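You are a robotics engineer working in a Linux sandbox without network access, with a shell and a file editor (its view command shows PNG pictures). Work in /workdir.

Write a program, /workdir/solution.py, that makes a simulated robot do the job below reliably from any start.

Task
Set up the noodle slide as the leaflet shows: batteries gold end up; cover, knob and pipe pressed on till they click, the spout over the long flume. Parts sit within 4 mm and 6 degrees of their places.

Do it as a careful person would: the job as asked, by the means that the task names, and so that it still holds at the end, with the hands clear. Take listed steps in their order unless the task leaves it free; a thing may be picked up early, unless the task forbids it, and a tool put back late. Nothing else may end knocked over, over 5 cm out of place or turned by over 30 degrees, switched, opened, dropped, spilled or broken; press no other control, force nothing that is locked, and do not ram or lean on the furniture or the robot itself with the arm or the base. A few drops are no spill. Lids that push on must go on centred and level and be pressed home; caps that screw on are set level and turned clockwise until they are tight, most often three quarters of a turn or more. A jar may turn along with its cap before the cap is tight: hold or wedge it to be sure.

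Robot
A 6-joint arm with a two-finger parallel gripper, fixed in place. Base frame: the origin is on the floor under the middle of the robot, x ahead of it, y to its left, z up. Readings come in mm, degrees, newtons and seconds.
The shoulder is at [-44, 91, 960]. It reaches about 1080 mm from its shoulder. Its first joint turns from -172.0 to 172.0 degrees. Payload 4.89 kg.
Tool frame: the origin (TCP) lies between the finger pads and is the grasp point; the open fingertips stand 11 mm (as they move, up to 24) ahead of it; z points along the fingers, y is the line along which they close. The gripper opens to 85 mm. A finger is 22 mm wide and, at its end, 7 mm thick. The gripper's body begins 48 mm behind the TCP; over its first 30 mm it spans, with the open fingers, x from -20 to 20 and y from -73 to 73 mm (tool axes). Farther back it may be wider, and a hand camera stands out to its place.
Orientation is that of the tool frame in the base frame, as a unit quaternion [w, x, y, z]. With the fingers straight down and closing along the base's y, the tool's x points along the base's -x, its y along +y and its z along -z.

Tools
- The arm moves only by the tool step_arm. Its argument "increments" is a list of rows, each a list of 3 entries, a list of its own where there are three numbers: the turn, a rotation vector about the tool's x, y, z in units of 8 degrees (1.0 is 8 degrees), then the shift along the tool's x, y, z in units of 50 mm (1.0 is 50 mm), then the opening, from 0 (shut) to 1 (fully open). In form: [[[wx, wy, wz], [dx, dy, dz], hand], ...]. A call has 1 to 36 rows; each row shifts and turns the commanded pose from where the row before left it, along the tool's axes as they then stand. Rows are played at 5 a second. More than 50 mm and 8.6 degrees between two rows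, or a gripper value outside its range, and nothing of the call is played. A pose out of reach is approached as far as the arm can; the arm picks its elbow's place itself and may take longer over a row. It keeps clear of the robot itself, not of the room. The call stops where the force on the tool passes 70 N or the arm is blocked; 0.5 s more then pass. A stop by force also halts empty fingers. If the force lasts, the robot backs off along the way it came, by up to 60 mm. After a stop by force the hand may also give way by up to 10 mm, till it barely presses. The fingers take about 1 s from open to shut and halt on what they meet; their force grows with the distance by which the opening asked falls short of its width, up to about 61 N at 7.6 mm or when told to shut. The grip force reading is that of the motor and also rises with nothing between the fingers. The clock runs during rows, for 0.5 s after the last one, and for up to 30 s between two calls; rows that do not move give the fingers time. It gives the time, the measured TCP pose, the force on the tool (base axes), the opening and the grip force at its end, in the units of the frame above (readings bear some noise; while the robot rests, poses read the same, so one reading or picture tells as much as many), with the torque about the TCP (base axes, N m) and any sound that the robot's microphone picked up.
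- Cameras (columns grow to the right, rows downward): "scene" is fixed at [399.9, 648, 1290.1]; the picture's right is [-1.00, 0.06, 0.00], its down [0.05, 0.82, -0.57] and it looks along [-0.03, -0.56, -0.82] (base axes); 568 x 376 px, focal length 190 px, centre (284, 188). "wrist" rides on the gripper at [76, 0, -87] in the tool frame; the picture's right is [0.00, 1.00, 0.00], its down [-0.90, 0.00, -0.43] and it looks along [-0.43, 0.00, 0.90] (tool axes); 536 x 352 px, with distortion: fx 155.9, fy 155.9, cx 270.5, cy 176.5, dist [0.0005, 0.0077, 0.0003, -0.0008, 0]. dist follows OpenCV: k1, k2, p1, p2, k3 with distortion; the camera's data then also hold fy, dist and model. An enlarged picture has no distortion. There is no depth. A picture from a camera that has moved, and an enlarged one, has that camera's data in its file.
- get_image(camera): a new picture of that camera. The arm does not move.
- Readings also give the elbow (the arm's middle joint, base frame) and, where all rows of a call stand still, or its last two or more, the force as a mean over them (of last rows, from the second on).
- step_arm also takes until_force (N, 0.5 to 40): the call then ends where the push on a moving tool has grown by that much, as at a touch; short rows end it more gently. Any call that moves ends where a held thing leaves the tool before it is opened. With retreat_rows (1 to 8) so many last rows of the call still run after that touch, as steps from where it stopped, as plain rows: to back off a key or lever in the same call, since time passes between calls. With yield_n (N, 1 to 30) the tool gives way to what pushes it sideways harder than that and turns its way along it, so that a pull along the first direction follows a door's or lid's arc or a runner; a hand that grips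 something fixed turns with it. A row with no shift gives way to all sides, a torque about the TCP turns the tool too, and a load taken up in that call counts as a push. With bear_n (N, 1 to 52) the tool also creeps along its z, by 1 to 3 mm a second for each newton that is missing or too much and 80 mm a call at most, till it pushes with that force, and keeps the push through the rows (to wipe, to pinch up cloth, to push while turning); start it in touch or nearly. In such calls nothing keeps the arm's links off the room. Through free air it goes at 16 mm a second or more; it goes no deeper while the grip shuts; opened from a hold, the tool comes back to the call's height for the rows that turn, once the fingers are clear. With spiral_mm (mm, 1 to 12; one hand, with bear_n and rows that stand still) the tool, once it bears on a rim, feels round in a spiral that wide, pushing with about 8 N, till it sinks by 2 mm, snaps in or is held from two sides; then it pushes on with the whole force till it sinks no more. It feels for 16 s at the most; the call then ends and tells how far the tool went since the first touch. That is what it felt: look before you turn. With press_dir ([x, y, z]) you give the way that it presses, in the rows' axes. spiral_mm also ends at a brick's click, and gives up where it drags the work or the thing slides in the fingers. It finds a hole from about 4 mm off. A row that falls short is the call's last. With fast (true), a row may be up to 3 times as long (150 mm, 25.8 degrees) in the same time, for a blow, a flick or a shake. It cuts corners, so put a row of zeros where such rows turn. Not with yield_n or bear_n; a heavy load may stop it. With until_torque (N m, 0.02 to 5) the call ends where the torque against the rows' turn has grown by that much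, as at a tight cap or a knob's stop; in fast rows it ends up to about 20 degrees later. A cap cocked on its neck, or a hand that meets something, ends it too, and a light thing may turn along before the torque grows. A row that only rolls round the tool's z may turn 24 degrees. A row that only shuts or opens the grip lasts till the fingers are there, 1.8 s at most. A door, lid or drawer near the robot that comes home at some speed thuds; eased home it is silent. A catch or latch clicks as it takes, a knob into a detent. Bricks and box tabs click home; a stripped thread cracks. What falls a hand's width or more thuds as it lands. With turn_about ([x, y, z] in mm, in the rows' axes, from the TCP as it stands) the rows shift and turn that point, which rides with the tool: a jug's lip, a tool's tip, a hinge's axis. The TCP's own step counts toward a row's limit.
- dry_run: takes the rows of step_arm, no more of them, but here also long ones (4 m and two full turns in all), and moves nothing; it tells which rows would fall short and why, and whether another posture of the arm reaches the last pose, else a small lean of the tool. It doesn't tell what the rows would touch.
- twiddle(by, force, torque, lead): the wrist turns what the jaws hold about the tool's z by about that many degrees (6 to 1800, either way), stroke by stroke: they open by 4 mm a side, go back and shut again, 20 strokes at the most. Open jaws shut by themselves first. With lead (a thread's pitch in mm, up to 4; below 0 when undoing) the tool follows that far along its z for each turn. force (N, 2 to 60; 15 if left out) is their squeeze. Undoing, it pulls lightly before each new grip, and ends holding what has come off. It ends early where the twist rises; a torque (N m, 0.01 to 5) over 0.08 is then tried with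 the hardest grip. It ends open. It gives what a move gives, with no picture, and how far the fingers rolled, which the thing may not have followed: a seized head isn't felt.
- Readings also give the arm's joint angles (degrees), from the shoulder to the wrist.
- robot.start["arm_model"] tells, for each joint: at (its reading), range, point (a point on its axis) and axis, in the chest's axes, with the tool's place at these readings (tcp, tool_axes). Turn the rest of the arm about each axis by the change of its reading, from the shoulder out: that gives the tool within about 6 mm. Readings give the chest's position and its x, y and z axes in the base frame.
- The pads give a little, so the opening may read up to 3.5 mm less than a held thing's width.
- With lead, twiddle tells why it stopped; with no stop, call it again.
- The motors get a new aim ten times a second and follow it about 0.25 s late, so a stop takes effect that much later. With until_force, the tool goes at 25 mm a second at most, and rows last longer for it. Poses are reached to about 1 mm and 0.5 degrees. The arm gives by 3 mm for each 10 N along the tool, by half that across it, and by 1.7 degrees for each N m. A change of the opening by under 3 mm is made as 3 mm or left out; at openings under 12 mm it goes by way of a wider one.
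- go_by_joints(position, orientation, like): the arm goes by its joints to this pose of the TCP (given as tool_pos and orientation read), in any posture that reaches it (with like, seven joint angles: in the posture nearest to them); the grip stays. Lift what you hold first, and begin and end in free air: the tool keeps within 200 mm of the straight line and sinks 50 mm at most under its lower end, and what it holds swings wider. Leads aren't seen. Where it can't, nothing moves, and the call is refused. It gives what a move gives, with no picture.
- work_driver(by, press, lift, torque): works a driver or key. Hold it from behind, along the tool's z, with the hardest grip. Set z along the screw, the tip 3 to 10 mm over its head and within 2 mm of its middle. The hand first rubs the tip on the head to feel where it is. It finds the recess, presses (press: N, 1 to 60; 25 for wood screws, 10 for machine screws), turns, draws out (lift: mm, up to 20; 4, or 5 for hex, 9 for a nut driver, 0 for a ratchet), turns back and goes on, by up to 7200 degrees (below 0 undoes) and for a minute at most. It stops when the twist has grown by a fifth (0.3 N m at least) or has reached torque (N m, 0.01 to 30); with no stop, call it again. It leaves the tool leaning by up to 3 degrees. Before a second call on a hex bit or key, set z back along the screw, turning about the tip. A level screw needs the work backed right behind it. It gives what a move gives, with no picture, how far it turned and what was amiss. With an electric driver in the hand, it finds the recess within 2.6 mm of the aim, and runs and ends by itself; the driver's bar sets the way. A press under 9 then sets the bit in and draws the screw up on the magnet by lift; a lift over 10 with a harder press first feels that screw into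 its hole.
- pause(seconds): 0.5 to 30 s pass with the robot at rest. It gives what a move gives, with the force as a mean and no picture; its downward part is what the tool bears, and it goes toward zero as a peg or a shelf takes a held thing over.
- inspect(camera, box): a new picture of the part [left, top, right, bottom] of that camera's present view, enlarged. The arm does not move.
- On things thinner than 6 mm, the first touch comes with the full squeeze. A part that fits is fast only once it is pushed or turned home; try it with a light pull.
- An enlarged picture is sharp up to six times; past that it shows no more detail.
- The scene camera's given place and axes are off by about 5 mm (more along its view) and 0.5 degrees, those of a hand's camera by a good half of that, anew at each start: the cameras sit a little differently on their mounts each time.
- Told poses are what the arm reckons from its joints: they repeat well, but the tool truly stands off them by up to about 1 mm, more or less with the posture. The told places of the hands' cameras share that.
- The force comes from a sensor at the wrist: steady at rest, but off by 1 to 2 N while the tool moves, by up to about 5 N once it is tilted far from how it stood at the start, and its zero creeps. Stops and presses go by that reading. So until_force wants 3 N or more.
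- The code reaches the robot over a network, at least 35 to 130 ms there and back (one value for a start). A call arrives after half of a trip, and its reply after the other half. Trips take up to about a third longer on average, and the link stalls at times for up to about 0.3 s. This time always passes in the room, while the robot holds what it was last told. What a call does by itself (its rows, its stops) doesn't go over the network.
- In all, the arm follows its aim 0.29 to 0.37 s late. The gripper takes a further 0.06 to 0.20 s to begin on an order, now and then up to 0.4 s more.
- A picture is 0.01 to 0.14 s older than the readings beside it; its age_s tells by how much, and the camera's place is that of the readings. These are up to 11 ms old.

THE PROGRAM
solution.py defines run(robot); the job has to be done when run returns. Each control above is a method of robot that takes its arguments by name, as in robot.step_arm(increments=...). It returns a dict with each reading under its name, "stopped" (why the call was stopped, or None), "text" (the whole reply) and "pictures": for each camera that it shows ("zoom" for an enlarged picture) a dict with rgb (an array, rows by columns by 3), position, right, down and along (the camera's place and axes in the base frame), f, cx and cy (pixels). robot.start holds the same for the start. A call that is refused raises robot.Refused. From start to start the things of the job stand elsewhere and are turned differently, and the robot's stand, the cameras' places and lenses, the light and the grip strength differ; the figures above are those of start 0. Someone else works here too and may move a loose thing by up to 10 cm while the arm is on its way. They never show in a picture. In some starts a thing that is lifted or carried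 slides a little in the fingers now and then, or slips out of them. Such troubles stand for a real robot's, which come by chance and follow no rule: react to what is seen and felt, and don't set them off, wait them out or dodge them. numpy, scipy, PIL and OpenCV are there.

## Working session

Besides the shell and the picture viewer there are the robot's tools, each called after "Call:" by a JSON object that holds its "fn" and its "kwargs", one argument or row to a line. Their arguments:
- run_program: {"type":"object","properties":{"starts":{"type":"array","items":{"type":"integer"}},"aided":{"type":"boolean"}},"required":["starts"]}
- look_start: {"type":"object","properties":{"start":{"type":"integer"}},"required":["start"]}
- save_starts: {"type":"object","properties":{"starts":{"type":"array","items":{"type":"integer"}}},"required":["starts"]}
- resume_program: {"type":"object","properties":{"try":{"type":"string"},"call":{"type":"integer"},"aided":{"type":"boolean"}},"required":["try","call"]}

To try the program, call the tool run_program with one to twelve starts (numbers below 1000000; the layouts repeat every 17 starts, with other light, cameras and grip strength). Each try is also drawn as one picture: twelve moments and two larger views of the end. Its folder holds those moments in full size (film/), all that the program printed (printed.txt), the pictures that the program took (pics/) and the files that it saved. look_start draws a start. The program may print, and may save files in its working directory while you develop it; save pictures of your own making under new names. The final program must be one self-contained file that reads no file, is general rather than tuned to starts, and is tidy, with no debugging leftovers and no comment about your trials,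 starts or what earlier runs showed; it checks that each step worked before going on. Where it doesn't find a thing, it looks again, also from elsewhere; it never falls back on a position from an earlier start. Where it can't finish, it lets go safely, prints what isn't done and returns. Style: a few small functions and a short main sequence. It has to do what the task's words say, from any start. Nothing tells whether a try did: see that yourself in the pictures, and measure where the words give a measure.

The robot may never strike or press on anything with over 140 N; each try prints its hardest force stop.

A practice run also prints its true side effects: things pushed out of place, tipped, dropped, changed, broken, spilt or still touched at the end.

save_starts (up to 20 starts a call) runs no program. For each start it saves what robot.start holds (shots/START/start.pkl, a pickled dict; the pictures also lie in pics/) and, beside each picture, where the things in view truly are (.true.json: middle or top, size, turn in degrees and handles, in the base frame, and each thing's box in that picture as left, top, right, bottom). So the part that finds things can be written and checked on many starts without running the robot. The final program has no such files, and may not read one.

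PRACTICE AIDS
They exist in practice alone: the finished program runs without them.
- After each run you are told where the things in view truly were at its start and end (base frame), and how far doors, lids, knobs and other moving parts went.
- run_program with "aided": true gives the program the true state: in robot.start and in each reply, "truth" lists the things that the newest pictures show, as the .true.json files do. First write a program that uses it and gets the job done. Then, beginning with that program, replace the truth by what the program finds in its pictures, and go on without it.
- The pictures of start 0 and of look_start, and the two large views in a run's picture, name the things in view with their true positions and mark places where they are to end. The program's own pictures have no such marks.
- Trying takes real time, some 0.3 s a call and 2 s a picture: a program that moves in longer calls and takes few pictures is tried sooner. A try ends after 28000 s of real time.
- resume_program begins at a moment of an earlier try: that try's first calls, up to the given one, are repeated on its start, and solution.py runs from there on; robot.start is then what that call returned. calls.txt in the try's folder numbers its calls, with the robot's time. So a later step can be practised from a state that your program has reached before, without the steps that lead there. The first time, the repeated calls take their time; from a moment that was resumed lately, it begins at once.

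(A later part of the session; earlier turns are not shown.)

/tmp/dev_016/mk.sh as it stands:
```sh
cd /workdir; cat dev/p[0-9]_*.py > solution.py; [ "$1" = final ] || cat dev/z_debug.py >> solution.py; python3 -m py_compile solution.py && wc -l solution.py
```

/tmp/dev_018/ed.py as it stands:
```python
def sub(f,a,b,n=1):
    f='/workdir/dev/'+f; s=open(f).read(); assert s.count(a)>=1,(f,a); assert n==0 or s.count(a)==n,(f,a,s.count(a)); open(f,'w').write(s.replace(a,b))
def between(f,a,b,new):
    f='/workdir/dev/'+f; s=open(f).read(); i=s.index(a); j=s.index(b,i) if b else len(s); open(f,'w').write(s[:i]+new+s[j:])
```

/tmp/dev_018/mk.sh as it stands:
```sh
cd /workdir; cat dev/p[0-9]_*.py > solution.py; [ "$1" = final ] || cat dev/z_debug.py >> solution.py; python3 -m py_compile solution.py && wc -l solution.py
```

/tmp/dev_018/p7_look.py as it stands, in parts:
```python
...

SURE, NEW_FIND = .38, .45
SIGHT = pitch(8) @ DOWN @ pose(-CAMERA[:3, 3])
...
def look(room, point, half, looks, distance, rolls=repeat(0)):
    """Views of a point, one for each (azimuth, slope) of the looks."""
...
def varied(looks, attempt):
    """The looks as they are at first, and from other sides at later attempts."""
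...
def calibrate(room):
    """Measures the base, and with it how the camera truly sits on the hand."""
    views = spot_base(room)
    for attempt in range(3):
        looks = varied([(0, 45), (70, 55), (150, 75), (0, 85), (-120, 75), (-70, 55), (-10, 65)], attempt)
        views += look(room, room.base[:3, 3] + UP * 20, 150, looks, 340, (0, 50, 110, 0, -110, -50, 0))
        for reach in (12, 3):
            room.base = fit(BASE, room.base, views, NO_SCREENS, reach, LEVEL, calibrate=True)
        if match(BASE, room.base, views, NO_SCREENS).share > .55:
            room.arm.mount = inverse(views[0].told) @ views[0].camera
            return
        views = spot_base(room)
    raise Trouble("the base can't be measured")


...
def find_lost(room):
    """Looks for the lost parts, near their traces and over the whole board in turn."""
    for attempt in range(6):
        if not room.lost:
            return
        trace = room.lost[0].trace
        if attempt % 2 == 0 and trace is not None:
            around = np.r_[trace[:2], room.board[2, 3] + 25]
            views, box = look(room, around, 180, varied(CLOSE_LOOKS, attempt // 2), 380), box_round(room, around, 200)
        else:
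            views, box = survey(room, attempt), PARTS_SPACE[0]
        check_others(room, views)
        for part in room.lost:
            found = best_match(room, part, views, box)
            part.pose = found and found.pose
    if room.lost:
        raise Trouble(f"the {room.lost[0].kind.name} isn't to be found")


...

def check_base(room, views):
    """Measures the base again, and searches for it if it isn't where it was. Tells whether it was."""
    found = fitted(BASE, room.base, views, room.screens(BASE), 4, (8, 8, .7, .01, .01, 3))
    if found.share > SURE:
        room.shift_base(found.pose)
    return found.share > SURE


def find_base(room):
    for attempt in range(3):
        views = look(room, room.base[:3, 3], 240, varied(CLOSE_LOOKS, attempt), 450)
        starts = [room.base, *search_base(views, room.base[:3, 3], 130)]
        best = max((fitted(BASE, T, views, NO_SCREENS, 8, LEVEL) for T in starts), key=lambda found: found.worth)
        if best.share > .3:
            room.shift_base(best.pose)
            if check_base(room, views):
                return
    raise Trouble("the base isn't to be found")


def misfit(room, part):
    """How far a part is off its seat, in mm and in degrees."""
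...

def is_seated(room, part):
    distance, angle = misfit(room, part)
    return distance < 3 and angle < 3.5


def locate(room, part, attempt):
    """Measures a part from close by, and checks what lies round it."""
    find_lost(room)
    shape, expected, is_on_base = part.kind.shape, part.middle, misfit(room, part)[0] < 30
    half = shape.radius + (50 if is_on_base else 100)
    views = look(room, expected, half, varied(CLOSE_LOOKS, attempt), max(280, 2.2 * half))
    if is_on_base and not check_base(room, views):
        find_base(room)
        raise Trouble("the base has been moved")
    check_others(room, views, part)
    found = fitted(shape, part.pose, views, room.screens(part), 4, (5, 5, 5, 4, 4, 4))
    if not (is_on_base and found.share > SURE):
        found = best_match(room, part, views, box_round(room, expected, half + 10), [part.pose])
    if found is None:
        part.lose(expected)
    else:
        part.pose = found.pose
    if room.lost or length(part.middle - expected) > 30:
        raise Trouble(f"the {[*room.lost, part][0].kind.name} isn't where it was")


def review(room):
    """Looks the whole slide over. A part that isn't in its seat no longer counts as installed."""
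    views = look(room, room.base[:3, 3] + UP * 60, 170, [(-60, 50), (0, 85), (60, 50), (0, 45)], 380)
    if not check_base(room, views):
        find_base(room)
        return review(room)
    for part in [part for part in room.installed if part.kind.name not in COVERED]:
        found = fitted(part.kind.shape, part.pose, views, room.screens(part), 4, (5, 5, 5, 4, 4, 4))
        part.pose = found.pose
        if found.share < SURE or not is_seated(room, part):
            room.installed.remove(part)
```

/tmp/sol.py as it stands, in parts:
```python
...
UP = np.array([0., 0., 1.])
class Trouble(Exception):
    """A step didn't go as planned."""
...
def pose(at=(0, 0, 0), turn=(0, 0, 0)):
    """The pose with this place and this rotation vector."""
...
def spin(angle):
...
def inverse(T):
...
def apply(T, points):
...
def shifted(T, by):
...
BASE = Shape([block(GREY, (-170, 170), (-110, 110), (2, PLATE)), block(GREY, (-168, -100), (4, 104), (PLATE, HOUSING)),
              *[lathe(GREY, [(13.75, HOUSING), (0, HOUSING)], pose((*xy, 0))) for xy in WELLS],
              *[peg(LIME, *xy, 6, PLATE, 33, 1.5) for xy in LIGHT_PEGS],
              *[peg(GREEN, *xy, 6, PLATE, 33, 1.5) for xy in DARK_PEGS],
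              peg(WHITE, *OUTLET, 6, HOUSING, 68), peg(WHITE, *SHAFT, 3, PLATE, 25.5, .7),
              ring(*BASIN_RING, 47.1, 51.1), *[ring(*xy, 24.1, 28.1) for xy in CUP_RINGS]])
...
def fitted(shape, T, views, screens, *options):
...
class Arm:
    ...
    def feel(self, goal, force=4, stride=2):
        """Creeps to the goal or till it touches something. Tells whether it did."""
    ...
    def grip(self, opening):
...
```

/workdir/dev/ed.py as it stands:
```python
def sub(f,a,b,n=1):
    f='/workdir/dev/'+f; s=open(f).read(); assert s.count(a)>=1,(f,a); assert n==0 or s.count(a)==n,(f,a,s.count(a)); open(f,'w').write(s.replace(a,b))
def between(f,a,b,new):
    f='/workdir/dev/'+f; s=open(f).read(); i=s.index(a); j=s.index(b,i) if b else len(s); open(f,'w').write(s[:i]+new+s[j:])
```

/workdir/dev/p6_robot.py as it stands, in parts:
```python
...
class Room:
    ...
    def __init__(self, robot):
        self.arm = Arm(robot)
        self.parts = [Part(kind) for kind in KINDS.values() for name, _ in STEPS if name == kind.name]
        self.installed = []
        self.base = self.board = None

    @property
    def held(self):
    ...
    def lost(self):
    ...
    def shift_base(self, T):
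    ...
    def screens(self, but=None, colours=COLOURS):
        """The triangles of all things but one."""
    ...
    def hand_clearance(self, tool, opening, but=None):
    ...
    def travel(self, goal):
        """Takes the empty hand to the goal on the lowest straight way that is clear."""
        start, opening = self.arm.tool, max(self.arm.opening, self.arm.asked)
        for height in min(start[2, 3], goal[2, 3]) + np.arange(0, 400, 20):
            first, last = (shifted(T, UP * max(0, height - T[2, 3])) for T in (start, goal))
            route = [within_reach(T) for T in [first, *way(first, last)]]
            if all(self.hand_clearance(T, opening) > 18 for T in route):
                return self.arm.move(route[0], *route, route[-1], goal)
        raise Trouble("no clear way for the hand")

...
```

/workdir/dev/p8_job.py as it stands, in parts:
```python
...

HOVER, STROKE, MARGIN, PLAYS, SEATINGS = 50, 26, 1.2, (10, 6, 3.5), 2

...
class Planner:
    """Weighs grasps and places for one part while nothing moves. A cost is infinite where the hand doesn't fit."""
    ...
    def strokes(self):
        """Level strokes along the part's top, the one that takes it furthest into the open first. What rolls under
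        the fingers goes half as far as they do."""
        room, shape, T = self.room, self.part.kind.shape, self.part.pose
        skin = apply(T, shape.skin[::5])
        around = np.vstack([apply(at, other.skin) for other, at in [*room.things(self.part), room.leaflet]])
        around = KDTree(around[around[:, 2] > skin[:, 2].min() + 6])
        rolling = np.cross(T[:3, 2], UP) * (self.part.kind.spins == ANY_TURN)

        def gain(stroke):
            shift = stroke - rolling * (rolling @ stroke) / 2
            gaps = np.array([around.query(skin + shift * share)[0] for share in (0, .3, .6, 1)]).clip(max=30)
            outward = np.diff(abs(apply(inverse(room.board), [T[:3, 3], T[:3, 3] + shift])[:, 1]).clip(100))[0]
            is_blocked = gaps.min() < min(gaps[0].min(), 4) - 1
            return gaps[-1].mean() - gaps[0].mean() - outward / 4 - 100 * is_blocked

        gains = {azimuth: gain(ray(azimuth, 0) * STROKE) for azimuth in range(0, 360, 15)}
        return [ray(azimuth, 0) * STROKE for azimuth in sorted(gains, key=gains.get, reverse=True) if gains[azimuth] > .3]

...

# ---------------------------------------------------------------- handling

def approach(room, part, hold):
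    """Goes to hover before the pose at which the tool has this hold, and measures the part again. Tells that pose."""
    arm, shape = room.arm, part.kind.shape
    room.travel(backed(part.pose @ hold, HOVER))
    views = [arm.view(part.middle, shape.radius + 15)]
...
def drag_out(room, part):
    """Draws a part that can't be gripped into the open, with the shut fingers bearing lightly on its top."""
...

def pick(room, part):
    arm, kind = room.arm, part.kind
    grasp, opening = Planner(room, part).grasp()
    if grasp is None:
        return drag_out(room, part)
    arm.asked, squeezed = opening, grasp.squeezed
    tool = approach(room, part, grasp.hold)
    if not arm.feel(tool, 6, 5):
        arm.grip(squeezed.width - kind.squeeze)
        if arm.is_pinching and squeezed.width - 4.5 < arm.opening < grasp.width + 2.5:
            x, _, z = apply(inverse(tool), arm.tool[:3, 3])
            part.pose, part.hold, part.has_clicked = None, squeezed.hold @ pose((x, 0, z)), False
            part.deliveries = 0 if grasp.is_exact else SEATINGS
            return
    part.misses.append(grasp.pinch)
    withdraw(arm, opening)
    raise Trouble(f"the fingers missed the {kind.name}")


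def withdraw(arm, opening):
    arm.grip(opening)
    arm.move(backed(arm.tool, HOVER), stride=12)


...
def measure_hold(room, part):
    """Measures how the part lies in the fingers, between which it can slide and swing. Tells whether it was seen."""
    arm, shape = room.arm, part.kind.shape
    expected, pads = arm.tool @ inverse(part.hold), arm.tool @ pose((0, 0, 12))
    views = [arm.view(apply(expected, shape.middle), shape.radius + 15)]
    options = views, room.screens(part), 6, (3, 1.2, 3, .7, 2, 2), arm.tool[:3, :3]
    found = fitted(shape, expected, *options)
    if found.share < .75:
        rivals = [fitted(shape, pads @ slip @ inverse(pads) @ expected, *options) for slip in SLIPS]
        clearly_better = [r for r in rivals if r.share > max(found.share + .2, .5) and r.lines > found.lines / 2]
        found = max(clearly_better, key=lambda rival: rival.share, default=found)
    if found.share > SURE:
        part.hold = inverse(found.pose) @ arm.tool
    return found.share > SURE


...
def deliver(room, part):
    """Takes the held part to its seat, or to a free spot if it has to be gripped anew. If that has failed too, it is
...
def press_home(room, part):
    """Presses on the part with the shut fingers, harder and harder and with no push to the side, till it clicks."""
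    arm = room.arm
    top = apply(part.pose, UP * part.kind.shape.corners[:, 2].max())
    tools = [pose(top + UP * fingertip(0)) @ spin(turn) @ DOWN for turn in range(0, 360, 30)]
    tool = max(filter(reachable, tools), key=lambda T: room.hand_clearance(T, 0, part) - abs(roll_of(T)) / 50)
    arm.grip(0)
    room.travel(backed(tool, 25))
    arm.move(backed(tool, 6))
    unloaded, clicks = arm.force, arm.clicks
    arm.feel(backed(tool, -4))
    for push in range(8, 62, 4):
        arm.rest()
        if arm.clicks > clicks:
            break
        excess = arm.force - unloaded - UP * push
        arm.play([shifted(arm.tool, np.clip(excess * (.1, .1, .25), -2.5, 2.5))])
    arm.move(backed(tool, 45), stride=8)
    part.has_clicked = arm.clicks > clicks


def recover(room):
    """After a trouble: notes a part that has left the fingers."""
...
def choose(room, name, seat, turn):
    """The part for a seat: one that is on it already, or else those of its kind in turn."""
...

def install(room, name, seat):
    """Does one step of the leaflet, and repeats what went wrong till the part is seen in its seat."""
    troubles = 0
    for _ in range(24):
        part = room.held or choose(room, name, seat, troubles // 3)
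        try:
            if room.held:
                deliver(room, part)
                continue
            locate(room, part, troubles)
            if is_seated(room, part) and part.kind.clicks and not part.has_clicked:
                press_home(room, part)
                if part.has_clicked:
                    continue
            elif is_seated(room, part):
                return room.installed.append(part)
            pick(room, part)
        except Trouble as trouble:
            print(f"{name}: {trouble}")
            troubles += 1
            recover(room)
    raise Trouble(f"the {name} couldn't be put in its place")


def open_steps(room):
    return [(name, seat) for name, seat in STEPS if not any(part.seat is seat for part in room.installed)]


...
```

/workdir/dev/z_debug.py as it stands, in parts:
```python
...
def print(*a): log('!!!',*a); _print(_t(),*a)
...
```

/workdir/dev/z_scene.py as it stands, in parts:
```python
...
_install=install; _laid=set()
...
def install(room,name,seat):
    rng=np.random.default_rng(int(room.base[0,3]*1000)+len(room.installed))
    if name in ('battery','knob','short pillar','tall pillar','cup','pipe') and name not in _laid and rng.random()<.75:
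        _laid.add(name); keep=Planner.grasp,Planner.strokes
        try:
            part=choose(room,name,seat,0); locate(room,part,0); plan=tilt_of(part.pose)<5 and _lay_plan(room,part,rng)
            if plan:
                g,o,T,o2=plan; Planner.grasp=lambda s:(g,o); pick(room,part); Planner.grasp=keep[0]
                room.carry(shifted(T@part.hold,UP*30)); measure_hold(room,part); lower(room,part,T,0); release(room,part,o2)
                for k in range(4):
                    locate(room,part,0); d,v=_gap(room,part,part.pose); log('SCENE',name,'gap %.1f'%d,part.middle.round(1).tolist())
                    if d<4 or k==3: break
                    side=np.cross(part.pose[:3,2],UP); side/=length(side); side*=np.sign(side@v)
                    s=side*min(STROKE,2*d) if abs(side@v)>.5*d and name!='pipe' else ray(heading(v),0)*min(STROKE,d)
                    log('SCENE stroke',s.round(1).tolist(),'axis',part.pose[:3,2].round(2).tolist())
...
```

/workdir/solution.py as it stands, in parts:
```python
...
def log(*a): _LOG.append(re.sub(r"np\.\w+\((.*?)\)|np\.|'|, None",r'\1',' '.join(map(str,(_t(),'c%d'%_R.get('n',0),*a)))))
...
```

```bash
cd /workdir/dev && export OMP_NUM_THREADS=1 && cat > a_tmp.py <<'E'
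from ed import *
sub('p8_job.py','''        clearly_better = [r for r in rivals if r.share > max(found.share + .2, .5) and r.lines > found.lines / 2]
''','''        clearly_better = [rival for rival in rivals if rival.share > max(found.share + .2, .5)
                          and rival.lines * rival.on_edges > 1.2 * found.lines * found.on_edges]
''')
sub('p6_robot.py','''        for height in min(start[2, 3], goal[2, 3]) + np.arange(0, 400, 20):''','''        for margin, height in product((18, 4), min(start[2, 3], goal[2, 3]) + np.arange(0, 400, 20)):''')
sub('p6_robot.py','self.hand_clearance(T, opening) > 18 for T','self.hand_clearance(T, opening) > margin for T')
sub('p6_robot.py','''        self.base = self.board = None
''','''        self.base = self.board = None
        self.is_base_lost = False
''')
sub('p7_look.py','SURE, NEW_FIND = .38, .45','SURE, NEW_FIND, BASE_SURE = .38, .45, .55')
sub('p7_look.py','NO_SCREENS).share > .55:','NO_SCREENS).share > BASE_SURE:')
sub('p7_look.py','''    """Looks for the lost parts, near their traces and over the whole board in turn."""
''','''    """Looks for the base if it has moved, and for the lost parts near their traces and over the whole board in turn."""
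    if room.is_base_lost:
        find_base(room)
''')
between('p7_look.py','''def check_base(''','''def find_base''','''def check_base(room, views):
    """Measures the base again. Tells whether it is where it was; if not, it counts as lost."""
    found = fitted(BASE, room.base, views, room.screens(BASE), 4, (8, 8, .7, .01, .01, 3))
    room.is_base_lost = found.share < BASE_SURE
    if not room.is_base_lost:
        room.shift_base(found.pose)
    return not room.is_base_lost


''')
between('p7_look.py','''def is_seated(''','''def locate''','''def is_seated(room, part):
    """A part can't be put right once it has clicked, so it is judged more strictly before."""
    distance, angle = misfit(room, part)
    return distance < 3 and angle < (5.5 if part.has_clicked else 2.8 if part.kind.clicks else 3.5)


''')
sub('p7_look.py','''        find_base(room)
        raise Trouble("the base has been moved")''','''        raise Trouble("the base isn't where it was")''')
sub('p7_look.py','''    if not check_base(room, views):
        find_base(room)
        return review(room)
''','''    if not check_base(room, views):
        raise Trouble("the base isn't where it was")
''')
E
python3 a_tmp.py; sed -n '/^def find_base/,/^def misfit/p' p7_look.py
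```

```text
def find_base(room):
    for attempt in range(3):
        views = look(room, room.base[:3, 3], 240, varied(CLOSE_LOOKS, attempt), 450)
        starts = [room.base, *search_base(views, room.base[:3, 3], 130)]
        best = max((fitted(BASE, T, views, NO_SCREENS, 8, LEVEL) for T in starts), key=lambda found: found.worth)
        if best.share > .3:
            room.shift_base(best.pose)
            if check_base(room, views):
                return
    raise Trouble("the base isn't to be found")


def misfit(room, part):
```

```bash
cd /workdir/dev && export OMP_NUM_THREADS=1 && cat > a_tmp.py <<'E'
from ed import *
sub('p7_look.py','.38, .45, .55','.38, .45, .5')
between('p7_look.py','''def is_seated(''','''def locate''','''def is_seated(room, part):
    """A part is judged more strictly while it is still easy to put right."""
    distance, angle = misfit(room, part)
    if part.has_clicked or part in room.installed:
        return distance < 3.6 and angle < 5.3
    return distance < 3 and angle < 3.5


''')
between('p7_look.py','''    views = look(room, room.base[:3, 3] + UP * 60, 170''','''    for part in [part for part in room.installed if''','''    for attempt in range(3):
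        find_lost(room)
        looks = varied([(-60, 50), (0, 85), (60, 50), (0, 45)], attempt)
        views = look(room, room.base[:3, 3] + UP * 60, 170, looks, 380)
        if check_base(room, views):
            break
''')
sub('p8_job.py','skin[:, 2].min() + 6]','skin[:, 2].min() + 2.5]')
between('p8_job.py','''def pick(room, part):''','''def withdraw''','''def close_on(room, part, grasp, tool):
    """Goes down to the pose and shuts the fingers. Tells the hold, or None if they haven't got the part."""
    arm, squeezed = room.arm, grasp.squeezed
    if not arm.feel(tool, 6, 5):
        arm.grip(squeezed.width - part.kind.squeeze)
        if arm.is_pinching and squeezed.width - 4.5 < arm.opening < grasp.width + 2.5:
            x, _, z = apply(inverse(tool), arm.tool[:3, 3])
            return squeezed.hold @ pose((x, 0, z))
    return None


def pick(room, part):
    """Takes a part. One that was pressed and gave no click is first tried with a light pull, and left if it is fast."""
    arm, was_pressed = room.arm, is_seated(room, part)
    grasp, opening = Planner(room, part).grasp()
    if grasp is None:
        return drag_out(room, part)
    arm.asked = opening
    hold = close_on(room, part, grasp, approach(room, part, grasp.hold))
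    if hold is None:
        part.misses.append(grasp.pinch)
        withdraw(arm, opening)
        raise Trouble(f"the fingers missed the {part.kind.name}")
    part.has_clicked = was_pressed and arm.feel(shifted(arm.tool, UP * 8), 5)
    if part.has_clicked:
        return withdraw(arm, opening)
    part.pose, part.hold, part.deliveries = None, hold, 0 if grasp.is_exact else SEATINGS


''')
sub('p8_job.py','''with no push to the side, till it clicks."""''','''with no push to the side. Tells whether it
    clicked."""''')
sub('p8_job.py','''    part.has_clicked = arm.clicks > clicks

''','''    part.has_clicked = arm.clicks > clicks
    return part.has_clicked

''')
between('p8_job.py','''def install(room, name, seat):''','''def open_steps''','''def advance(room, part, attempt):
    """Looks at a part that isn't held, and does the next thing that brings it to its seat."""
    locate(room, part, attempt)
    if is_seated(room, part) and (part.has_clicked or not part.kind.clicks):
        room.installed.append(part)
    elif part.has_clicked and misfit(room, part)[0] < 8:
        raise Trouble(f"the {part.kind.name} has clicked home askew")
    elif not (is_seated(room, part) and press_home(room, part)):
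        pick(room, part)


def install(room, name, seat):
    """Does one step of the leaflet, and repeats what went wrong till the part is seen in its seat."""
    troubles = 0
    for _ in range(MOST_ACTIONS):
        try:
            if room.held:
                deliver(room, room.held)
            else:
                advance(room, choose(room, name, seat, troubles // 3), troubles)
        except Trouble as trouble:
            print(f"{name}: {trouble}")
            troubles += 1
            recover(room)
        if is_done(room, seat):
            return
        if troubles > MOST_TROUBLES:
            break
    raise Trouble(f"the {name} couldn't be put in its place")


def is_done(room, seat):
    return any(part.seat is seat for part in room.installed)


''')
sub('p8_job.py','if not any(part.seat is seat for part in room.installed)]','if not is_done(room, seat)]')
sub('p8_job.py','''HOVER, STROKE, MARGIN, PLAYS, SEATINGS = 50, 26, 1.2, (10, 6, 3.5), 2''','''HOVER, STROKE, MARGIN, PLAYS = 50, 26, 1.2, (10, 6, 3.5)''')
sub('p8_job.py','''# ---------------------------------------------------------------- handling

''','''# ---------------------------------------------------------------- handling

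SEATINGS, MOST_ACTIONS, MOST_TROUBLES = 2, 36, 16


''')
E
python3 a_tmp.py; sed -n '/-- handling/,$p' p8_job.py
```

```text
# ---------------------------------------------------------------- handling

SEATINGS, MOST_ACTIONS, MOST_TROUBLES = 2, 36, 16


def approach(room, part, hold):
    """Goes to hover before the pose at which the tool has this hold, and measures the part again. Tells that pose."""
    arm, shape = room.arm, part.kind.shape
    room.travel(backed(part.pose @ hold, HOVER))
    views = [arm.view(part.middle, shape.radius + 15)]
    found = fitted(shape, part.pose, views, room.screens(part), 4, (3, 3, .1, .1, .1, 3))
    if found.share < SURE or length(apply(found.pose, shape.middle) - part.middle) > 4:
        raise Trouble(f"the {part.kind.name} has moved")
    part.pose = found.pose
    arm.move(backed(part.pose @ hold, HOVER - 10))
    return part.pose @ hold


def drag_out(room, part):
    """Draws a part that can't be gripped into the open, with the shut fingers bearing lightly on its top."""
    arm = room.arm
    start, stroke = Planner(room, part).drag()
    arm.grip(0)
    tool = approach(room, part, inverse(part.pose) @ start)
    if arm.feel(backed(tool, -4), 3):
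        arm.bear(way(arm.tool, shifted(arm.tool, stroke), 2), 5)
    withdraw(arm, 0)


def close_on(room, part, grasp, tool):
    """Goes down to the pose and shuts the fingers. Tells the hold, or None if they haven't got the part."""
    arm, squeezed = room.arm, grasp.squeezed
    if not arm.feel(tool, 6, 5):
        arm.grip(squeezed.width - part.kind.squeeze)
        if arm.is_pinching and squeezed.width - 4.5 < arm.opening < grasp.width + 2.5:
            x, _, z = apply(inverse(tool), arm.tool[:3, 3])
            return squeezed.hold @ pose((x, 0, z))
    return None


def pick(room, part):
    """Takes a part. One that was pressed and gave no click is first tried with a light pull, and left if it is fast."""
    arm, was_pressed = room.arm, is_seated(room, part)
    grasp, opening = Planner(room, part).grasp()
    if grasp is None:
        return drag_out(room, part)
    arm.asked = opening
    hold = close_on(room, part, grasp, approach(room, part, grasp.hold))
    if hold is None:
        part.misses.append(grasp.pinch)
        withdraw(arm, opening)
        raise Trouble(f"the fingers missed the {part.kind.name}")
    part.has_clicked = was_pressed and arm.feel(shifted(arm.tool, UP * 8), 5)
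    if part.has_clicked:
        return withdraw(arm, opening)
    part.pose, part.hold, part.deliveries = None, hold, 0 if grasp.is_exact else SEATINGS


def withdraw(arm, opening):
    arm.grip(opening)
    arm.move(backed(arm.tool, HOVER), stride=12)


SLIPS = [*(pose((0, 0, slide), (0, swing, 0)) for swing in (-24, -12, -5, 0, 5, 12, 24) for slide in (0, 7)),
         *(pose(turn=(0, swing, 0)) for swing in (-70, -55, -40, 40, 55, 70)),
         *(pose(turn=(roll, 0, 0)) for roll in (-18, -9, 9, 18))]


def measure_hold(room, part):
    """Measures how the part lies in the fingers, between which it can slide and swing. Tells whether it was seen."""
    arm, shape = room.arm, part.kind.shape
    expected, pads = arm.tool @ inverse(part.hold), arm.tool @ pose((0, 0, 12))
    views = [arm.view(apply(expected, shape.middle), shape.radius + 15)]
    options = views, room.screens(part), 6, (3, 1.2, 3, .7, 2, 2), arm.tool[:3, :3]
    found = fitted(shape, expected, *options)
    if found.share < .75:
        rivals = [fitted(shape, pads @ slip @ inverse(pads) @ expected, *options) for slip in SLIPS]
        clearly_better = [rival for rival in rivals if rival.share > max(found.share + .2, .5)
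                          and rival.lines * rival.on_edges > 1.2 * found.lines * found.on_edges]
        found = max(clearly_better, key=lambda rival: rival.share, default=found)
    if found.share > SURE:
        part.hold = inverse(found.pose) @ arm.tool
    return found.share > SURE


def lower(room, part, goal, lead):
    """Lowers the held part onto its goal, feeling round if it meets a rim. Tells whether it got there."""
    arm, slack = room.arm, np.clip(lead / 2, 2.5, 5) if lead else 7

    def height():
        return (arm.tool @ inverse(part.hold))[2, 3] - goal[2, 3] - 2 * part.kind.clicks

    arm.move(shifted(goal @ part.hold, UP * (lead + 10)))
    arm.feel(shifted(goal @ part.hold, UP * -6))
    if 2 < height() < lead - 5:
        arm.feel(shifted(goal @ part.hold, UP * -6), 6)
    if lead and height() > slack:
        arm.bear([arm.tool] * 3, 10, spiral_mm=4)
    return height() < slack + 1


def release(room, part, opening):
    part.pose, part.hold = room.arm.tool @ inverse(part.hold), None
    withdraw(room.arm, opening)


def deliver(room, part):
    """Takes the held part to its seat, or to a free spot if it has to be gripped anew. If that has failed too, it is
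    set down there by feel alone."""
    part.deliveries += 1
    may_seat, is_strict = part.deliveries <= SEATINGS, part.deliveries <= SEATINGS + 1
    arm, goal = room.arm, None
    for _ in range(4):
        hovered = goal
        goal, opening, is_seat = Planner(room, part).destination(may_seat)
        if hovered is not None and length(goal[:3, 3] - hovered[:3, 3]) < 60:
            break
        room.carry(shifted(goal @ part.hold, UP * (part.kind.lead * is_seat + 20)))
        if not measure_hold(room, part) and is_strict:
            raise Trouble(f"the {part.kind.name} isn't to be seen in the fingers")
        if is_seat and not check_base(room, [arm.view(goal[:3, 3], 130)]):
            may_seat = False
    clicks, above = arm.clicks, arm.tool
    if not lower(room, part, goal, part.kind.lead * is_seat) and is_strict:
        arm.move(above, stride=10)
        raise Trouble(f"the {part.kind.name} doesn't go down into its place")
    part.has_clicked = is_seat and arm.clicks > clicks
    release(room, part, opening)


def press_home(room, part):
    """Presses on the part with the shut fingers, harder and harder and with no push to the side. Tells whether it
    clicked."""
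    arm = room.arm
    top = apply(part.pose, UP * part.kind.shape.corners[:, 2].max())
    tools = [pose(top + UP * fingertip(0)) @ spin(turn) @ DOWN for turn in range(0, 360, 30)]
    tool = max(filter(reachable, tools), key=lambda T: room.hand_clearance(T, 0, part) - abs(roll_of(T)) / 50)
    arm.grip(0)
    room.travel(backed(tool, 25))
    arm.move(backed(tool, 6))
    unloaded, clicks = arm.force, arm.clicks
    arm.feel(backed(tool, -4))
    for push in range(8, 62, 4):
        arm.rest()
        if arm.clicks > clicks:
            break
        excess = arm.force - unloaded - UP * push
        arm.play([shifted(arm.tool, np.clip(excess * (.1, .1, .25), -2.5, 2.5))])
    arm.move(backed(tool, 45), stride=8)
    part.has_clicked = arm.clicks > clicks
    return part.has_clicked


def recover(room):
    """After a trouble: notes a part that has left the fingers."""
    arm, part = room.arm, room.held
    if part:
        arm.rest()
        if not arm.is_pinching:
            part.lose(arm.tool[:3, 3].copy())
            withdraw(arm, arm.opening + 20)


def let_go(room):
    """Sets a held part down on a free spot or, failing that, right where it is."""
    try:
        if room.held:
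            room.held.deliveries = SEATINGS + 1
            deliver(room, room.held)
    except Trouble:
        recover(room)
        if room.held:
            room.arm.feel(shifted(room.arm.tool, UP * -300))
            release(room, room.held, room.arm.opening + 20)


def choose(room, name, seat, turn):
    """The part for a seat: one that is on it already, or else those of its kind in turn."""
    find_lost(room)
    spare = sorted((p for p in room.parts if p.kind.name == name and p not in room.installed), key=lambda p: p.middle[0])
    near = [p for p in spare if length((p.middle - (room.base @ seat)[:3, 3])[:2]) < 25]
    part = near[0] if near else spare[turn % len(spare)]
    part.seat = seat
    return part


def advance(room, part, attempt):
    """Looks at a part that isn't held, and does the next thing that brings it to its seat."""
    locate(room, part, attempt)
    if is_seated(room, part) and (part.has_clicked or not part.kind.clicks):
        room.installed.append(part)
    elif part.has_clicked and misfit(room, part)[0] < 8:
        raise Trouble(f"the {part.kind.name} has clicked home askew")
    elif not (is_seated(room, part) and press_home(room, part)):
        pick(room, part)


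def install(room, name, seat):
    """Does one step of the leaflet, and repeats what went wrong till the part is seen in its seat."""
    troubles = 0
    for _ in range(MOST_ACTIONS):
        try:
            if room.held:
                deliver(room, room.held)
            else:
                advance(room, choose(room, name, seat, troubles // 3), troubles)
        except Trouble as trouble:
            print(f"{name}: {trouble}")
            troubles += 1
            recover(room)
        if is_done(room, seat):
            return
        if troubles > MOST_TROUBLES:
            break
    raise Trouble(f"the {name} couldn't be put in its place")


def is_done(room, seat):
    return any(part.seat is seat for part in room.installed)


def open_steps(room):
    return [(name, seat) for name, seat in STEPS if not is_done(room, seat)]


def run(robot):
    room = Room(robot)
    try:
        calibrate(room)
        for _ in range(2 * len(STEPS)):
            if not open_steps(room):
                review(room)
            if not open_steps(room):
                return print("The noodle slide is set up.")
            install(room, *open_steps(room)[0])
        raise Trouble("parts keep leaving their places")
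    except Trouble as trouble:
        print(f"Stopped, as {trouble}. Not done: {', '.join(name for name, _ in open_steps(room))}.")
        let_go(room)
```

```bash
cd /workdir/dev && cat > z_scene2.py <<'E'


# ---- practice only: an unheard click, and a wrong belief about the base
_install2=install; _press=press_home; _deaf=set()
def press_home(room,part):
    r=_press(room,part); k=int(room.base[0,3]+room.base[1,3]+.5)//50
    if r and not _deaf and part.kind.name==('cover','knob','pipe')[k%3]:
        _deaf.add(1); part.has_clicked=False; log('SCENE click unheard',part.kind.name); return False
    return r
def install(room,name,seat):
    if len(room.installed)==(4,6,9)[int(room.base[1,3]+20)//50%3] and 2 not in _laid:
        _laid.add(2); room.shift_base(shifted(room.base,(-25,45,0))@spin(6)); log('SCENE base belief shifted'); return _install(room,name,seat)
    _install2(room,name,seat)
E
sed -i 's/rng.random()<.75/rng.random()<(.9 if name in ("tall pillar","knob") else .35)/' z_scene.py
cd /workdir && sh dev/mk.sh && cat dev/z_scene.py dev/z_scene2.py >> solution.py && python3 -m py_compile solution.py && cd dev && OMP_NUM_THREADS=1 timeout 200 python3 t_rolled.py 4 cup tall_pillar; python3 -m pyflakes /tmp/sol.py 2>&1 | head
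```

```text
1810 solution.py
== cup bad 0/4 picks 1.50 cpu 3.0 max 5
== tall pillar bad 0/4 picks 2.00 cpu 4.0 max 7
python3.13: No module named pyflakes
```

Call:
{"fn": "run_program", "kwargs": {
  "starts": [3,4,6,9,10,12]
}}

```text
start 3: the program ran to its end; ended at 3760 s after 1366 calls; force stops 0; side effects: slide pipe on the floor; picture: runs/020_start3/film.png
truly, at the start (base frame, mm): noodle slide base middle [531.0, 197.0, 776.0], turned -90.0 degrees; pump battery middle [407.0, -29.0, 767.0], turned -90.0 degrees; dipping cup middle [634.0, -24.0, 765.0], turned -97.0 degrees; tall pillar middle [658.0, 419.0, 800.0], turned -90.0 degrees; short pillar middle [465.0, 401.0, 771.0], turned 156.0 degrees; pump battery middle [383.0, 32.0, 767.0], turned 62.0 degrees; dipping cup middle [562.0, -41.0, 765.0], turned -90.0 degrees; tall pillar middle [596.0, 419.0, 800.0], turned -90.0 degrees; short pillar middle [392.0, 115.0, 771.0], turned 34.0 degrees; noodle basin middle [686.0, -160.0, 766.0], turned -163.0 degrees; noodle strainer middle [488.0, -171.0, 760.0], turned -90.0 degrees; short flume middle [517.0, 515.0, 770.0], turned -180.0 degrees; long flume middle [476.0, 633.0, 769.0], turned -23.0 degrees; battery cover middle [480.0, -44.0, 755.0], turned -90.0 degrees; flow knob middle [377.0, -134.0, 751.0], turned -152.0 degrees; spout pipe middle [362.0, 195.0, 751.0], turned 155.0 degrees
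truly, at the end (base frame, mm): noodle slide base middle [477.0, 178.0, 776.0], turned -86.0 degrees; dipping cup middle [634.0, -24.0, 765.0], turned -97.0 degrees; tall pillar middle [555.0, 139.0, 816.0], turned -110.0 degrees; short pillar middle [501.0, 133.0, 787.0], turned 102.0 degrees; dipping cup middle [562.0, -41.0, 765.0], turned -90.0 degrees; tall pillar middle [547.0, 243.0, 816.0], turned -89.0 degrees; short pillar middle [547.0, 74.0, 787.0], turned 36.0 degrees; noodle basin middle [428.0, 216.0, 782.0], turned -108.0 degrees; noodle strainer middle [428.0, 217.0, 802.0], turned -18.0 degrees; short flume middle [517.0, 114.0, 834.0], turned 128.0 degrees; long flume middle [552.0, 178.0, 893.0], turned -86.0 degrees; battery cover middle [493.0, 314.0, 811.0], turned -86.0 degrees; flow knob middle [487.0, 38.0, 767.0], turned 16.0 degrees; spout pipe middle [171.0, 421.0, 13.0], turned 151.0 degrees; pastry board middle [531.0, 197.0, 736.0], turned -90.0 degrees; noodle slide leaflet middle [815.0, 185.0, 863.0], turned -90.0 degrees
 782 short pillar: the arm fell short of its pose
1443 pipe: the pipe isn't where it was
1660 pipe: the pipe isn't to be found
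1792 pipe: the pipe isn't where it was
1814 pipe: the pipe isn't where it was
1979 pipe: the pipe isn't where it was
2153 pipe: the pipe isn't where it was
2365 pipe: the pipe isn't to be found
2542 pipe: the pipe isn't where it was
2722 pipe: the pipe isn't where it was
2890 pipe: the pipe isn't where it was
2914 pipe: no room to grip the pipe
2955 pipe: the pipe isn't where it was
3129 pipe: the pipe isn't where it was
3357 pipe: the pipe isn't to be found
3532 pipe: the pipe isn't where it was
3720 pipe: no room to grip the pipe
3760 pipe: the pipe isn't where it was
3760 Stopped, as the pipe couldn't be put in its place. Not done: pipe, cup, cup.
cpu 1471, 576 pictures

start 4: the program ran to its end; ended at 612 s after 265 calls; force stops 0; side effects: none; picture: runs/020_start4/film.png
truly, at the start (base frame, mm): noodle slide base middle [585.0, 300.0, 776.0], turned -90.0 degrees; pump battery middle [441.0, 124.0, 767.0], turned 160.0 degrees; dipping cup middle [699.0, 44.0, 765.0], turned 75.0 degrees; tall pillar middle [713.0, 522.0, 800.0], turned -90.0 degrees; short pillar middle [551.0, 522.0, 771.0], turned -61.0 degrees; pump battery middle [484.0, 90.0, 767.0], turned -88.0 degrees; dipping cup middle [604.0, 55.0, 765.0], turned -29.0 degrees; tall pillar middle [651.0, 522.0, 800.0], turned -90.0 degrees; short pillar middle [428.0, 516.0, 771.0], turned 87.0 degrees; noodle basin middle [677.0, -65.0, 766.0], turned -90.0 degrees; noodle strainer middle [540.0, -68.0, 760.0], turned -90.0 degrees; short flume middle [655.0, 597.0, 770.0], turned 12.0 degrees; long flume middle [542.0, 726.0, 772.0], turned 166.0 degrees; battery cover middle [533.0, 60.0, 755.0], turned -90.0 degrees; flow knob middle [470.0, 46.0, 751.0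], turned -165.0 degrees; spout pipe middle [418.0, 337.0, 751.0], turned -2.0 degrees
truly, at the end (base frame, mm): noodle slide base middle [585.0, 300.0, 776.0], turned -90.0 degrees; dipping cup middle [699.0, 44.0, 765.0], turned 75.0 degrees; tall pillar middle [713.0, 522.0, 800.0], turned -90.0 degrees; short pillar middle [551.0, 522.0, 771.0], turned -61.0 degrees; dipping cup middle [604.0, 55.0, 765.0], turned -29.0 degrees; tall pillar middle [651.0, 522.0, 800.0], turned -90.0 degrees; short pillar middle [428.0, 516.0, 771.0], turned 87.0 degrees; noodle basin middle [511.0, 380.0, 787.0], turned -39.0 degrees; noodle strainer middle [540.0, -68.0, 760.0], turned -90.0 degrees; short flume middle [655.0, 597.0, 770.0], turned 12.0 degrees; long flume middle [542.0, 726.0, 772.0], turned 166.0 degrees; battery cover middle [611.0, 434.0, 811.0], turned -90.0 degrees; flow knob middle [585.0, 160.0, 767.0], turned 169.0 degrees; spout pipe middle [418.0, 337.0, 751.0], turned -2.0 degrees; pastry board middle [585.0, 300.0, 736.0], turned -90.0 degrees; noodle slide leaflet middle [865.0, 300.0, 863.0], turned -90.0 degrees
 579 basin: no room to set the basin down
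 584 basin: no room to set the basin down
 587 basin: no room to set the basin down
 588 basin: no room to set the basin down
 589 basin: no room to set the basin down
 590 basin: no room to set the basin down
 591 basin: no room to set the basin down
 592 basin: no room to set the basin down
 594 basin: no room to set the basin down
 595 basin: no room to set the basin down
 596 basin: no room to set the basin down
 597 basin: no room to set the basin down
 598 basin: no room to set the basin down
 599 basin: no room to set the basin down
 600 basin: no room to set the basin down
 602 basin: no room to set the basin down
 603 basin: no room to set the basin down
 604 Stopped, as the basin couldn't be put in its place. Not done: basin, strainer, short pillar, short pillar, tall pillar, tall pillar, short flume, long flume, pipe, cup, cup.
cpu 216, 80 pictures

start 6: the program ran to its end; ended at 3723 s after 1404 calls; force stops 0; side effects: none; picture: runs/020_start6/film.png
truly, at the start (base frame, mm): noodle slide base middle [585.0, 100.0, 776.0], turned -90.0 degrees; pump battery middle [437.0, 139.0, 767.0], turned -48.0 degrees; dipping cup middle [792.0, -193.0, 753.0], turned 80.0 degrees; tall pillar middle [713.0, 322.0, 800.0], turned -90.0 degrees; short pillar middle [598.0, 339.0, 771.0], turned -132.0 degrees; pump battery middle [426.0, -165.0, 767.0], turned 84.0 degrees; dipping cup middle [615.0, -138.0, 765.0], turned -90.0 degrees; tall pillar middle [651.0, 322.0, 800.0], turned -90.0 degrees; short pillar middle [446.0, 275.0, 771.0], turned 112.0 degrees; noodle basin middle [677.0, -265.0, 766.0], turned -90.0 degrees; noodle strainer middle [540.0, -268.0, 760.0], turned -90.0 degrees; short flume middle [572.0,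 418.0, 770.0], turned -180.0 degrees; long flume middle [543.0, 501.0, 772.0], turned 4.0 degrees; battery cover middle [536.0, -169.0, 755.0], turned 9.0 degrees; flow knob middle [435.0, -257.0, 751.0], turned 93.0 degrees; spout pipe middle [444.0, 394.0, 755.0], turned -25.0 degrees
truly, at the end (base frame, mm): noodle slide base middle [558.0, 18.0, 776.0], turned -99.0 degrees; dipping cup middle [468.0, -101.0, 781.0], turned 39.0 degrees; tall pillar middle [626.0, -38.0, 816.0], turned 45.0 degrees; short pillar middle [603.0, -98.0, 787.0], turned -23.0 degrees; dipping cup middle [480.0, -31.0, 781.0], turned -157.0 degrees; short pillar middle [572.0, -31.0, 787.0], turned 53.0 degrees; noodle basin middle [520.0, 65.0, 782.0], turned -64.0 degrees; noodle strainer middle [522.0, 65.0, 802.0], turned -59.0 degrees; short flume middle [581.0, -53.0, 834.0], turned 115.0 degrees; long flume middle [653.0, 306.0, 772.0], turned 27.0 degrees; battery cover middle [604.0, 147.0, 811.0], turned 81.0 degrees; flow knob middle [537.0, -120.0, 767.0], turned 43.0 degrees; spout pipe middle [655.0, 132.0, 873.0], turned -99.0 degrees; pastry board middle [585.0, 100.0, 736.0], turned -90.0 degrees; noodle slide leaflet middle [865.0, 100.0, 863.0], turned -90.0 degrees; lunch jar leaflet middle [1077.0, 320.0, 863.0], turned -90.0 degrees
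 773 knob: the arm stopped in row 3: the held thing left the tool; the commanded pose is now the measured one
1553 tall pillar: the cup isn't where it was
2326 short flume: the long flume isn't where it was
2423 short flume: the short flume doesn't go down into its place
2452 short flume: the short flume doesn't go down into its place
2465 short flume: the short flume doesn't go down into its place
2983 long flume: the long flume doesn't go down into its place
3081 long flume: the long flume doesn't go down into its place
3177 long flume: the long flume doesn't go down into its place
3198 long flume: the long flume doesn't go down into its place
3206 long flume: the long flume doesn't go down into its place
3299 long flume: the long flume doesn't go down into its place
3478 long flume: the long flume doesn't go down into its place
3507 long flume: the long flume doesn't go down into its place
3520 long flume: the long flume isn't to be seen in the fingers
3604 long flume: the long flume doesn't go down into its place
3702 long flume: the long flume doesn't go down into its place
3703 Stopped, as the long flume couldn't be put in its place. Not done: long flume.
cpu 773, 432 pictures

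start 9: the program ran to its end; ended at 2019 s after 820 calls; force stops 0; side effects: none; picture: runs/020_start9/film.png
truly, at the start (base frame, mm): noodle slide base middle [635.0, 250.0, 776.0], turned -90.0 degrees; pump battery middle [494.0, 95.0, 767.0], turned -16.0 degrees; dipping cup middle [755.0, 12.0, 765.0], turned -90.0 degrees; tall pillar middle [763.0, 472.0, 800.0], turned -90.0 degrees; short pillar middle [474.0, 223.0, 771.0], turned 169.0 degrees; pump battery middle [480.0, -32.0, 767.0], turned 180.0 degrees; dipping cup middle [665.0, 12.0, 765.0], turned -90.0 degrees; tall pillar middle [701.0, 472.0, 800.0], turned -90.0 degrees; short pillar middle [483.0, 418.0, 771.0], turned -148.0 degrees; noodle basin middle [727.0, -115.0, 766.0], turned -90.0 degrees; noodle strainer middle [590.0, -118.0, 760.0], turned -90.0 degrees; short flume middle [622.0, 568.0, 770.0], turned -180.0 degrees; long flume middle [633.0, 645.0, 772.0], turned -180.0 degrees; battery cover middle [583.0, 10.0, 755.0], turned -90.0 degrees; flow knob middle [472.0, -119.0, 751.0], turned -102.0 degrees; spout pipe middle [477.0, 483.0, 736.0], turned -26.0 degrees
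truly, at the end (base frame, mm): noodle slide base middle [590.0, 167.0, 776.0], turned -100.0 degrees; dipping cup middle [497.0, 50.0, 781.0], turned -127.0 degrees; tall pillar middle [655.0, 110.0, 816.0], turned -161.0 degrees; short pillar middle [602.0, 118.0, 787.0], turned 178.0 degrees; dipping cup middle [509.0, 121.0, 781.0], turned -84.0 degrees; tall pillar middle [674.0, 213.0, 816.0], turned 158.0 degrees; short pillar middle [632.0, 49.0, 787.0], turned 168.0 degrees; noodle basin middle [551.0, 214.0, 782.0], turned -61.0 degrees; noodle strainer middle [549.0, 214.0, 802.0], turned -54.0 degrees; short flume middle [612.0, 95.0, 834.0], turned 114.0 degrees; long flume middle [662.0, 148.0, 893.0], turned -100.0 degrees; battery cover middle [638.0, 294.0, 811.0], turned -101.0 degrees; flow knob middle [565.0, 29.0, 767.0], turned -74.0 degrees; spout pipe middle [690.0, 278.0, 873.0], turned -97.0 degrees; pastry board middle [635.0, 250.0, 736.0], turned -90.0 degrees
 545 knob: the knob has moved
 556 knob: the knob isn't where it was
1180 tall pillar: the tall pillar doesn't go down into its place
1203 tall pillar: the tall pillar isn't to be seen in the fingers
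1209 tall pillar: the arm stopped in row 3: the held thing left the tool; the commanded pose is now the measured one
2018 The noodle slide is set up.
cpu 443, 264 pictures

start 10: the program ran to its end; ended at 2190 s after 863 calls; force stops 0; side effects: none; picture: runs/020_start10/film.png
truly, at the start (base frame, mm): noodle slide base middle [535.0, 200.0, 776.0], turned -90.0 degrees; pump battery middle [433.0, -17.0, 767.0], turned -8.0 degrees; dipping cup middle [655.0, -38.0, 765.0], turned -90.0 degrees; tall pillar middle [663.0, 422.0, 800.0], turned -90.0 degrees; short pillar middle [383.0, 422.0, 771.0], turned 95.0 degrees; pump battery middle [387.0, 29.0, 767.0], turned 104.0 degrees; dipping cup middle [565.0, -38.0, 765.0], turned -90.0 degrees; tall pillar middle [601.0, 422.0, 800.0], turned -90.0 degrees; short pillar middle [420.0, 412.0, 771.0], turned 91.0 degrees; noodle basin middle [656.0, -161.0, 766.0], turned -83.0 degrees; noodle strainer middle [490.0, -168.0, 760.0], turned -90.0 degrees; short flume middle [584.0, 483.0, 770.0], turned 5.0 degrees; long flume middle [570.0, 662.0, 766.0], turned 41.0 degrees; battery cover middle [483.0, -40.0, 755.0], turned -90.0 degrees; flow knob middle [403.0, -150.0, 751.0], turned -90.0 degrees; spout pipe middle [351.0, 295.0, 760.0], turned -2.0 degrees
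truly, at the end (base frame, mm): noodle slide base middle [533.0, 202.0, 776.0], turned -90.0 degrees; dipping cup middle [461.0, 70.0, 781.0], turned -114.0 degrees; tall pillar middle [608.0, 156.0, 816.0], turned -123.0 degrees; short pillar middle [595.0, 93.0, 787.0], turned 12.0 degrees; dipping cup middle [461.0, 142.0, 781.0], turned -33.0 degrees; tall pillar middle [608.0, 261.0, 816.0], turned 18.0 degrees; short pillar middle [553.0, 155.0, 787.0], turned 53.0 degrees; noodle basin middle [488.0, 243.0, 782.0], turned -35.0 degrees; noodle strainer middle [488.0, 244.0, 802.0], turned -35.0 degrees; short flume middle [568.0, 134.0, 834.0], turned 123.0 degrees; long flume middle [608.0, 196.0, 893.0], turned -90.0 degrees; battery cover middle [560.0, 336.0, 811.0], turned -90.0 degrees; flow knob middle [533.0, 62.0, 767.0], turned -27.0 degrees; spout pipe middle [612.0, 329.0, 873.0], turned -89.0 degrees; pastry board middle [535.0, 200.0, 736.0], turned -90.0 degrees
 752 knob: the knob has moved
 764 knob: the knob isn't where it was
1024 short pillar: the short pillar doesn't go down into its place
1788 long flume: the arm stopped in row 14: the held thing left the tool; the commanded pose is now the measured one
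2190 The noodle slide is set up.
cpu 452, 279 pictures

start 12: the program ran to its end; ended at 923 s after 379 calls; force stops 0; side effects: none; picture: runs/020_start12/film.png
truly, at the start (base frame, mm): noodle slide base middle [530.0, 151.0, 776.0], turned -90.0 degrees; pump battery middle [405.0, -74.0, 767.0], turned -90.0 degrees; dipping cup middle [650.0, -87.0, 765.0], turned -90.0 degrees; tall pillar middle [657.0, 373.0, 800.0], turned -90.0 degrees; short pillar middle [381.0, 284.0, 771.0], turned -123.0 degrees; pump battery middle [406.0, -134.0, 767.0], turned -90.0 degrees; dipping cup middle [554.0, -77.0, 765.0], turned 120.0 degrees; tall pillar middle [595.0, 373.0, 800.0], turned -90.0 degrees; short pillar middle [515.0, 386.0, 771.0], turned -79.0 degrees; noodle basin middle [623.0, -214.0, 766.0], turned -90.0 degrees; noodle strainer middle [486.0, -217.0, 760.0], turned -90.0 degrees; short flume middle [614.0, 451.0, 770.0], turned -169.0 degrees; long flume middle [527.0, 546.0, 772.0], turned -180.0 degrees; battery cover middle [478.0, -89.0, 755.0], turned -90.0 degrees; flow knob middle [379.0, -177.0, 751.0], turned -5.0 degrees; spout pipe middle [446.0, 338.0, 755.0], turned -95.0 degrees
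truly, at the end (base frame, mm): noodle slide base middle [530.0, 151.0, 776.0], turned -90.0 degrees; dipping cup middle [650.0, -87.0, 765.0], turned -90.0 degrees; tall pillar middle [657.0, 373.0, 800.0], turned -90.0 degrees; short pillar middle [381.0, 284.0, 771.0], turned -123.0 degrees; dipping cup middle [554.0, -77.0, 765.0], turned 120.0 degrees; tall pillar middle [595.0, 373.0, 800.0], turned -90.0 degrees; short pillar middle [515.0, 386.0, 771.0], turned -79.0 degrees; noodle basin middle [457.0, 231.0, 787.0], turned -46.0 degrees; noodle strainer middle [486.0, -217.0, 760.0], turned -90.0 degrees; short flume middle [614.0, 451.0, 770.0], turned -169.0 degrees; long flume middle [527.0, 546.0, 772.0], turned -180.0 degrees; battery cover middle [556.0, 285.0, 811.0], turned -91.0 degrees; flow knob middle [530.0, 11.0, 767.0], turned 110.0 degrees; spout pipe middle [446.0, 338.0, 755.0], turned -95.0 degrees; pastry board middle [530.0, 151.0, 736.0], turned -90.0 degrees; noodle slide leaflet middle [815.0, 150.0, 863.0], turned -90.0 degrees
 853 basin: the basin isn't where it was
 891 basin: no room to set the basin down
 896 basin: no room to set the basin down
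 899 basin: no room to set the basin down
 900 basin: no room to set the basin down
 901 basin: no room to set the basin down
 903 basin: no room to set the basin down
 904 basin: no room to set the basin down
 905 basin: no room to set the basin down
 906 basin: no room to set the basin down
 907 basin: no room to set the basin down
 908 basin: no room to set the basin down
 910 basin: no room to set the basin down
 911 basin: no room to set the basin down
 912 basin: no room to set the basin down
 913 basin: no room to set the basin down
 914 basin: no room to set the basin down
 915 Stopped, as the basin couldn't be put in its place. Not done: basin, strainer, short pillar, short pillar, tall pillar, tall pillar, short flume, long flume, pipe, cup, cup.
cpu 230, 114 pictures
```

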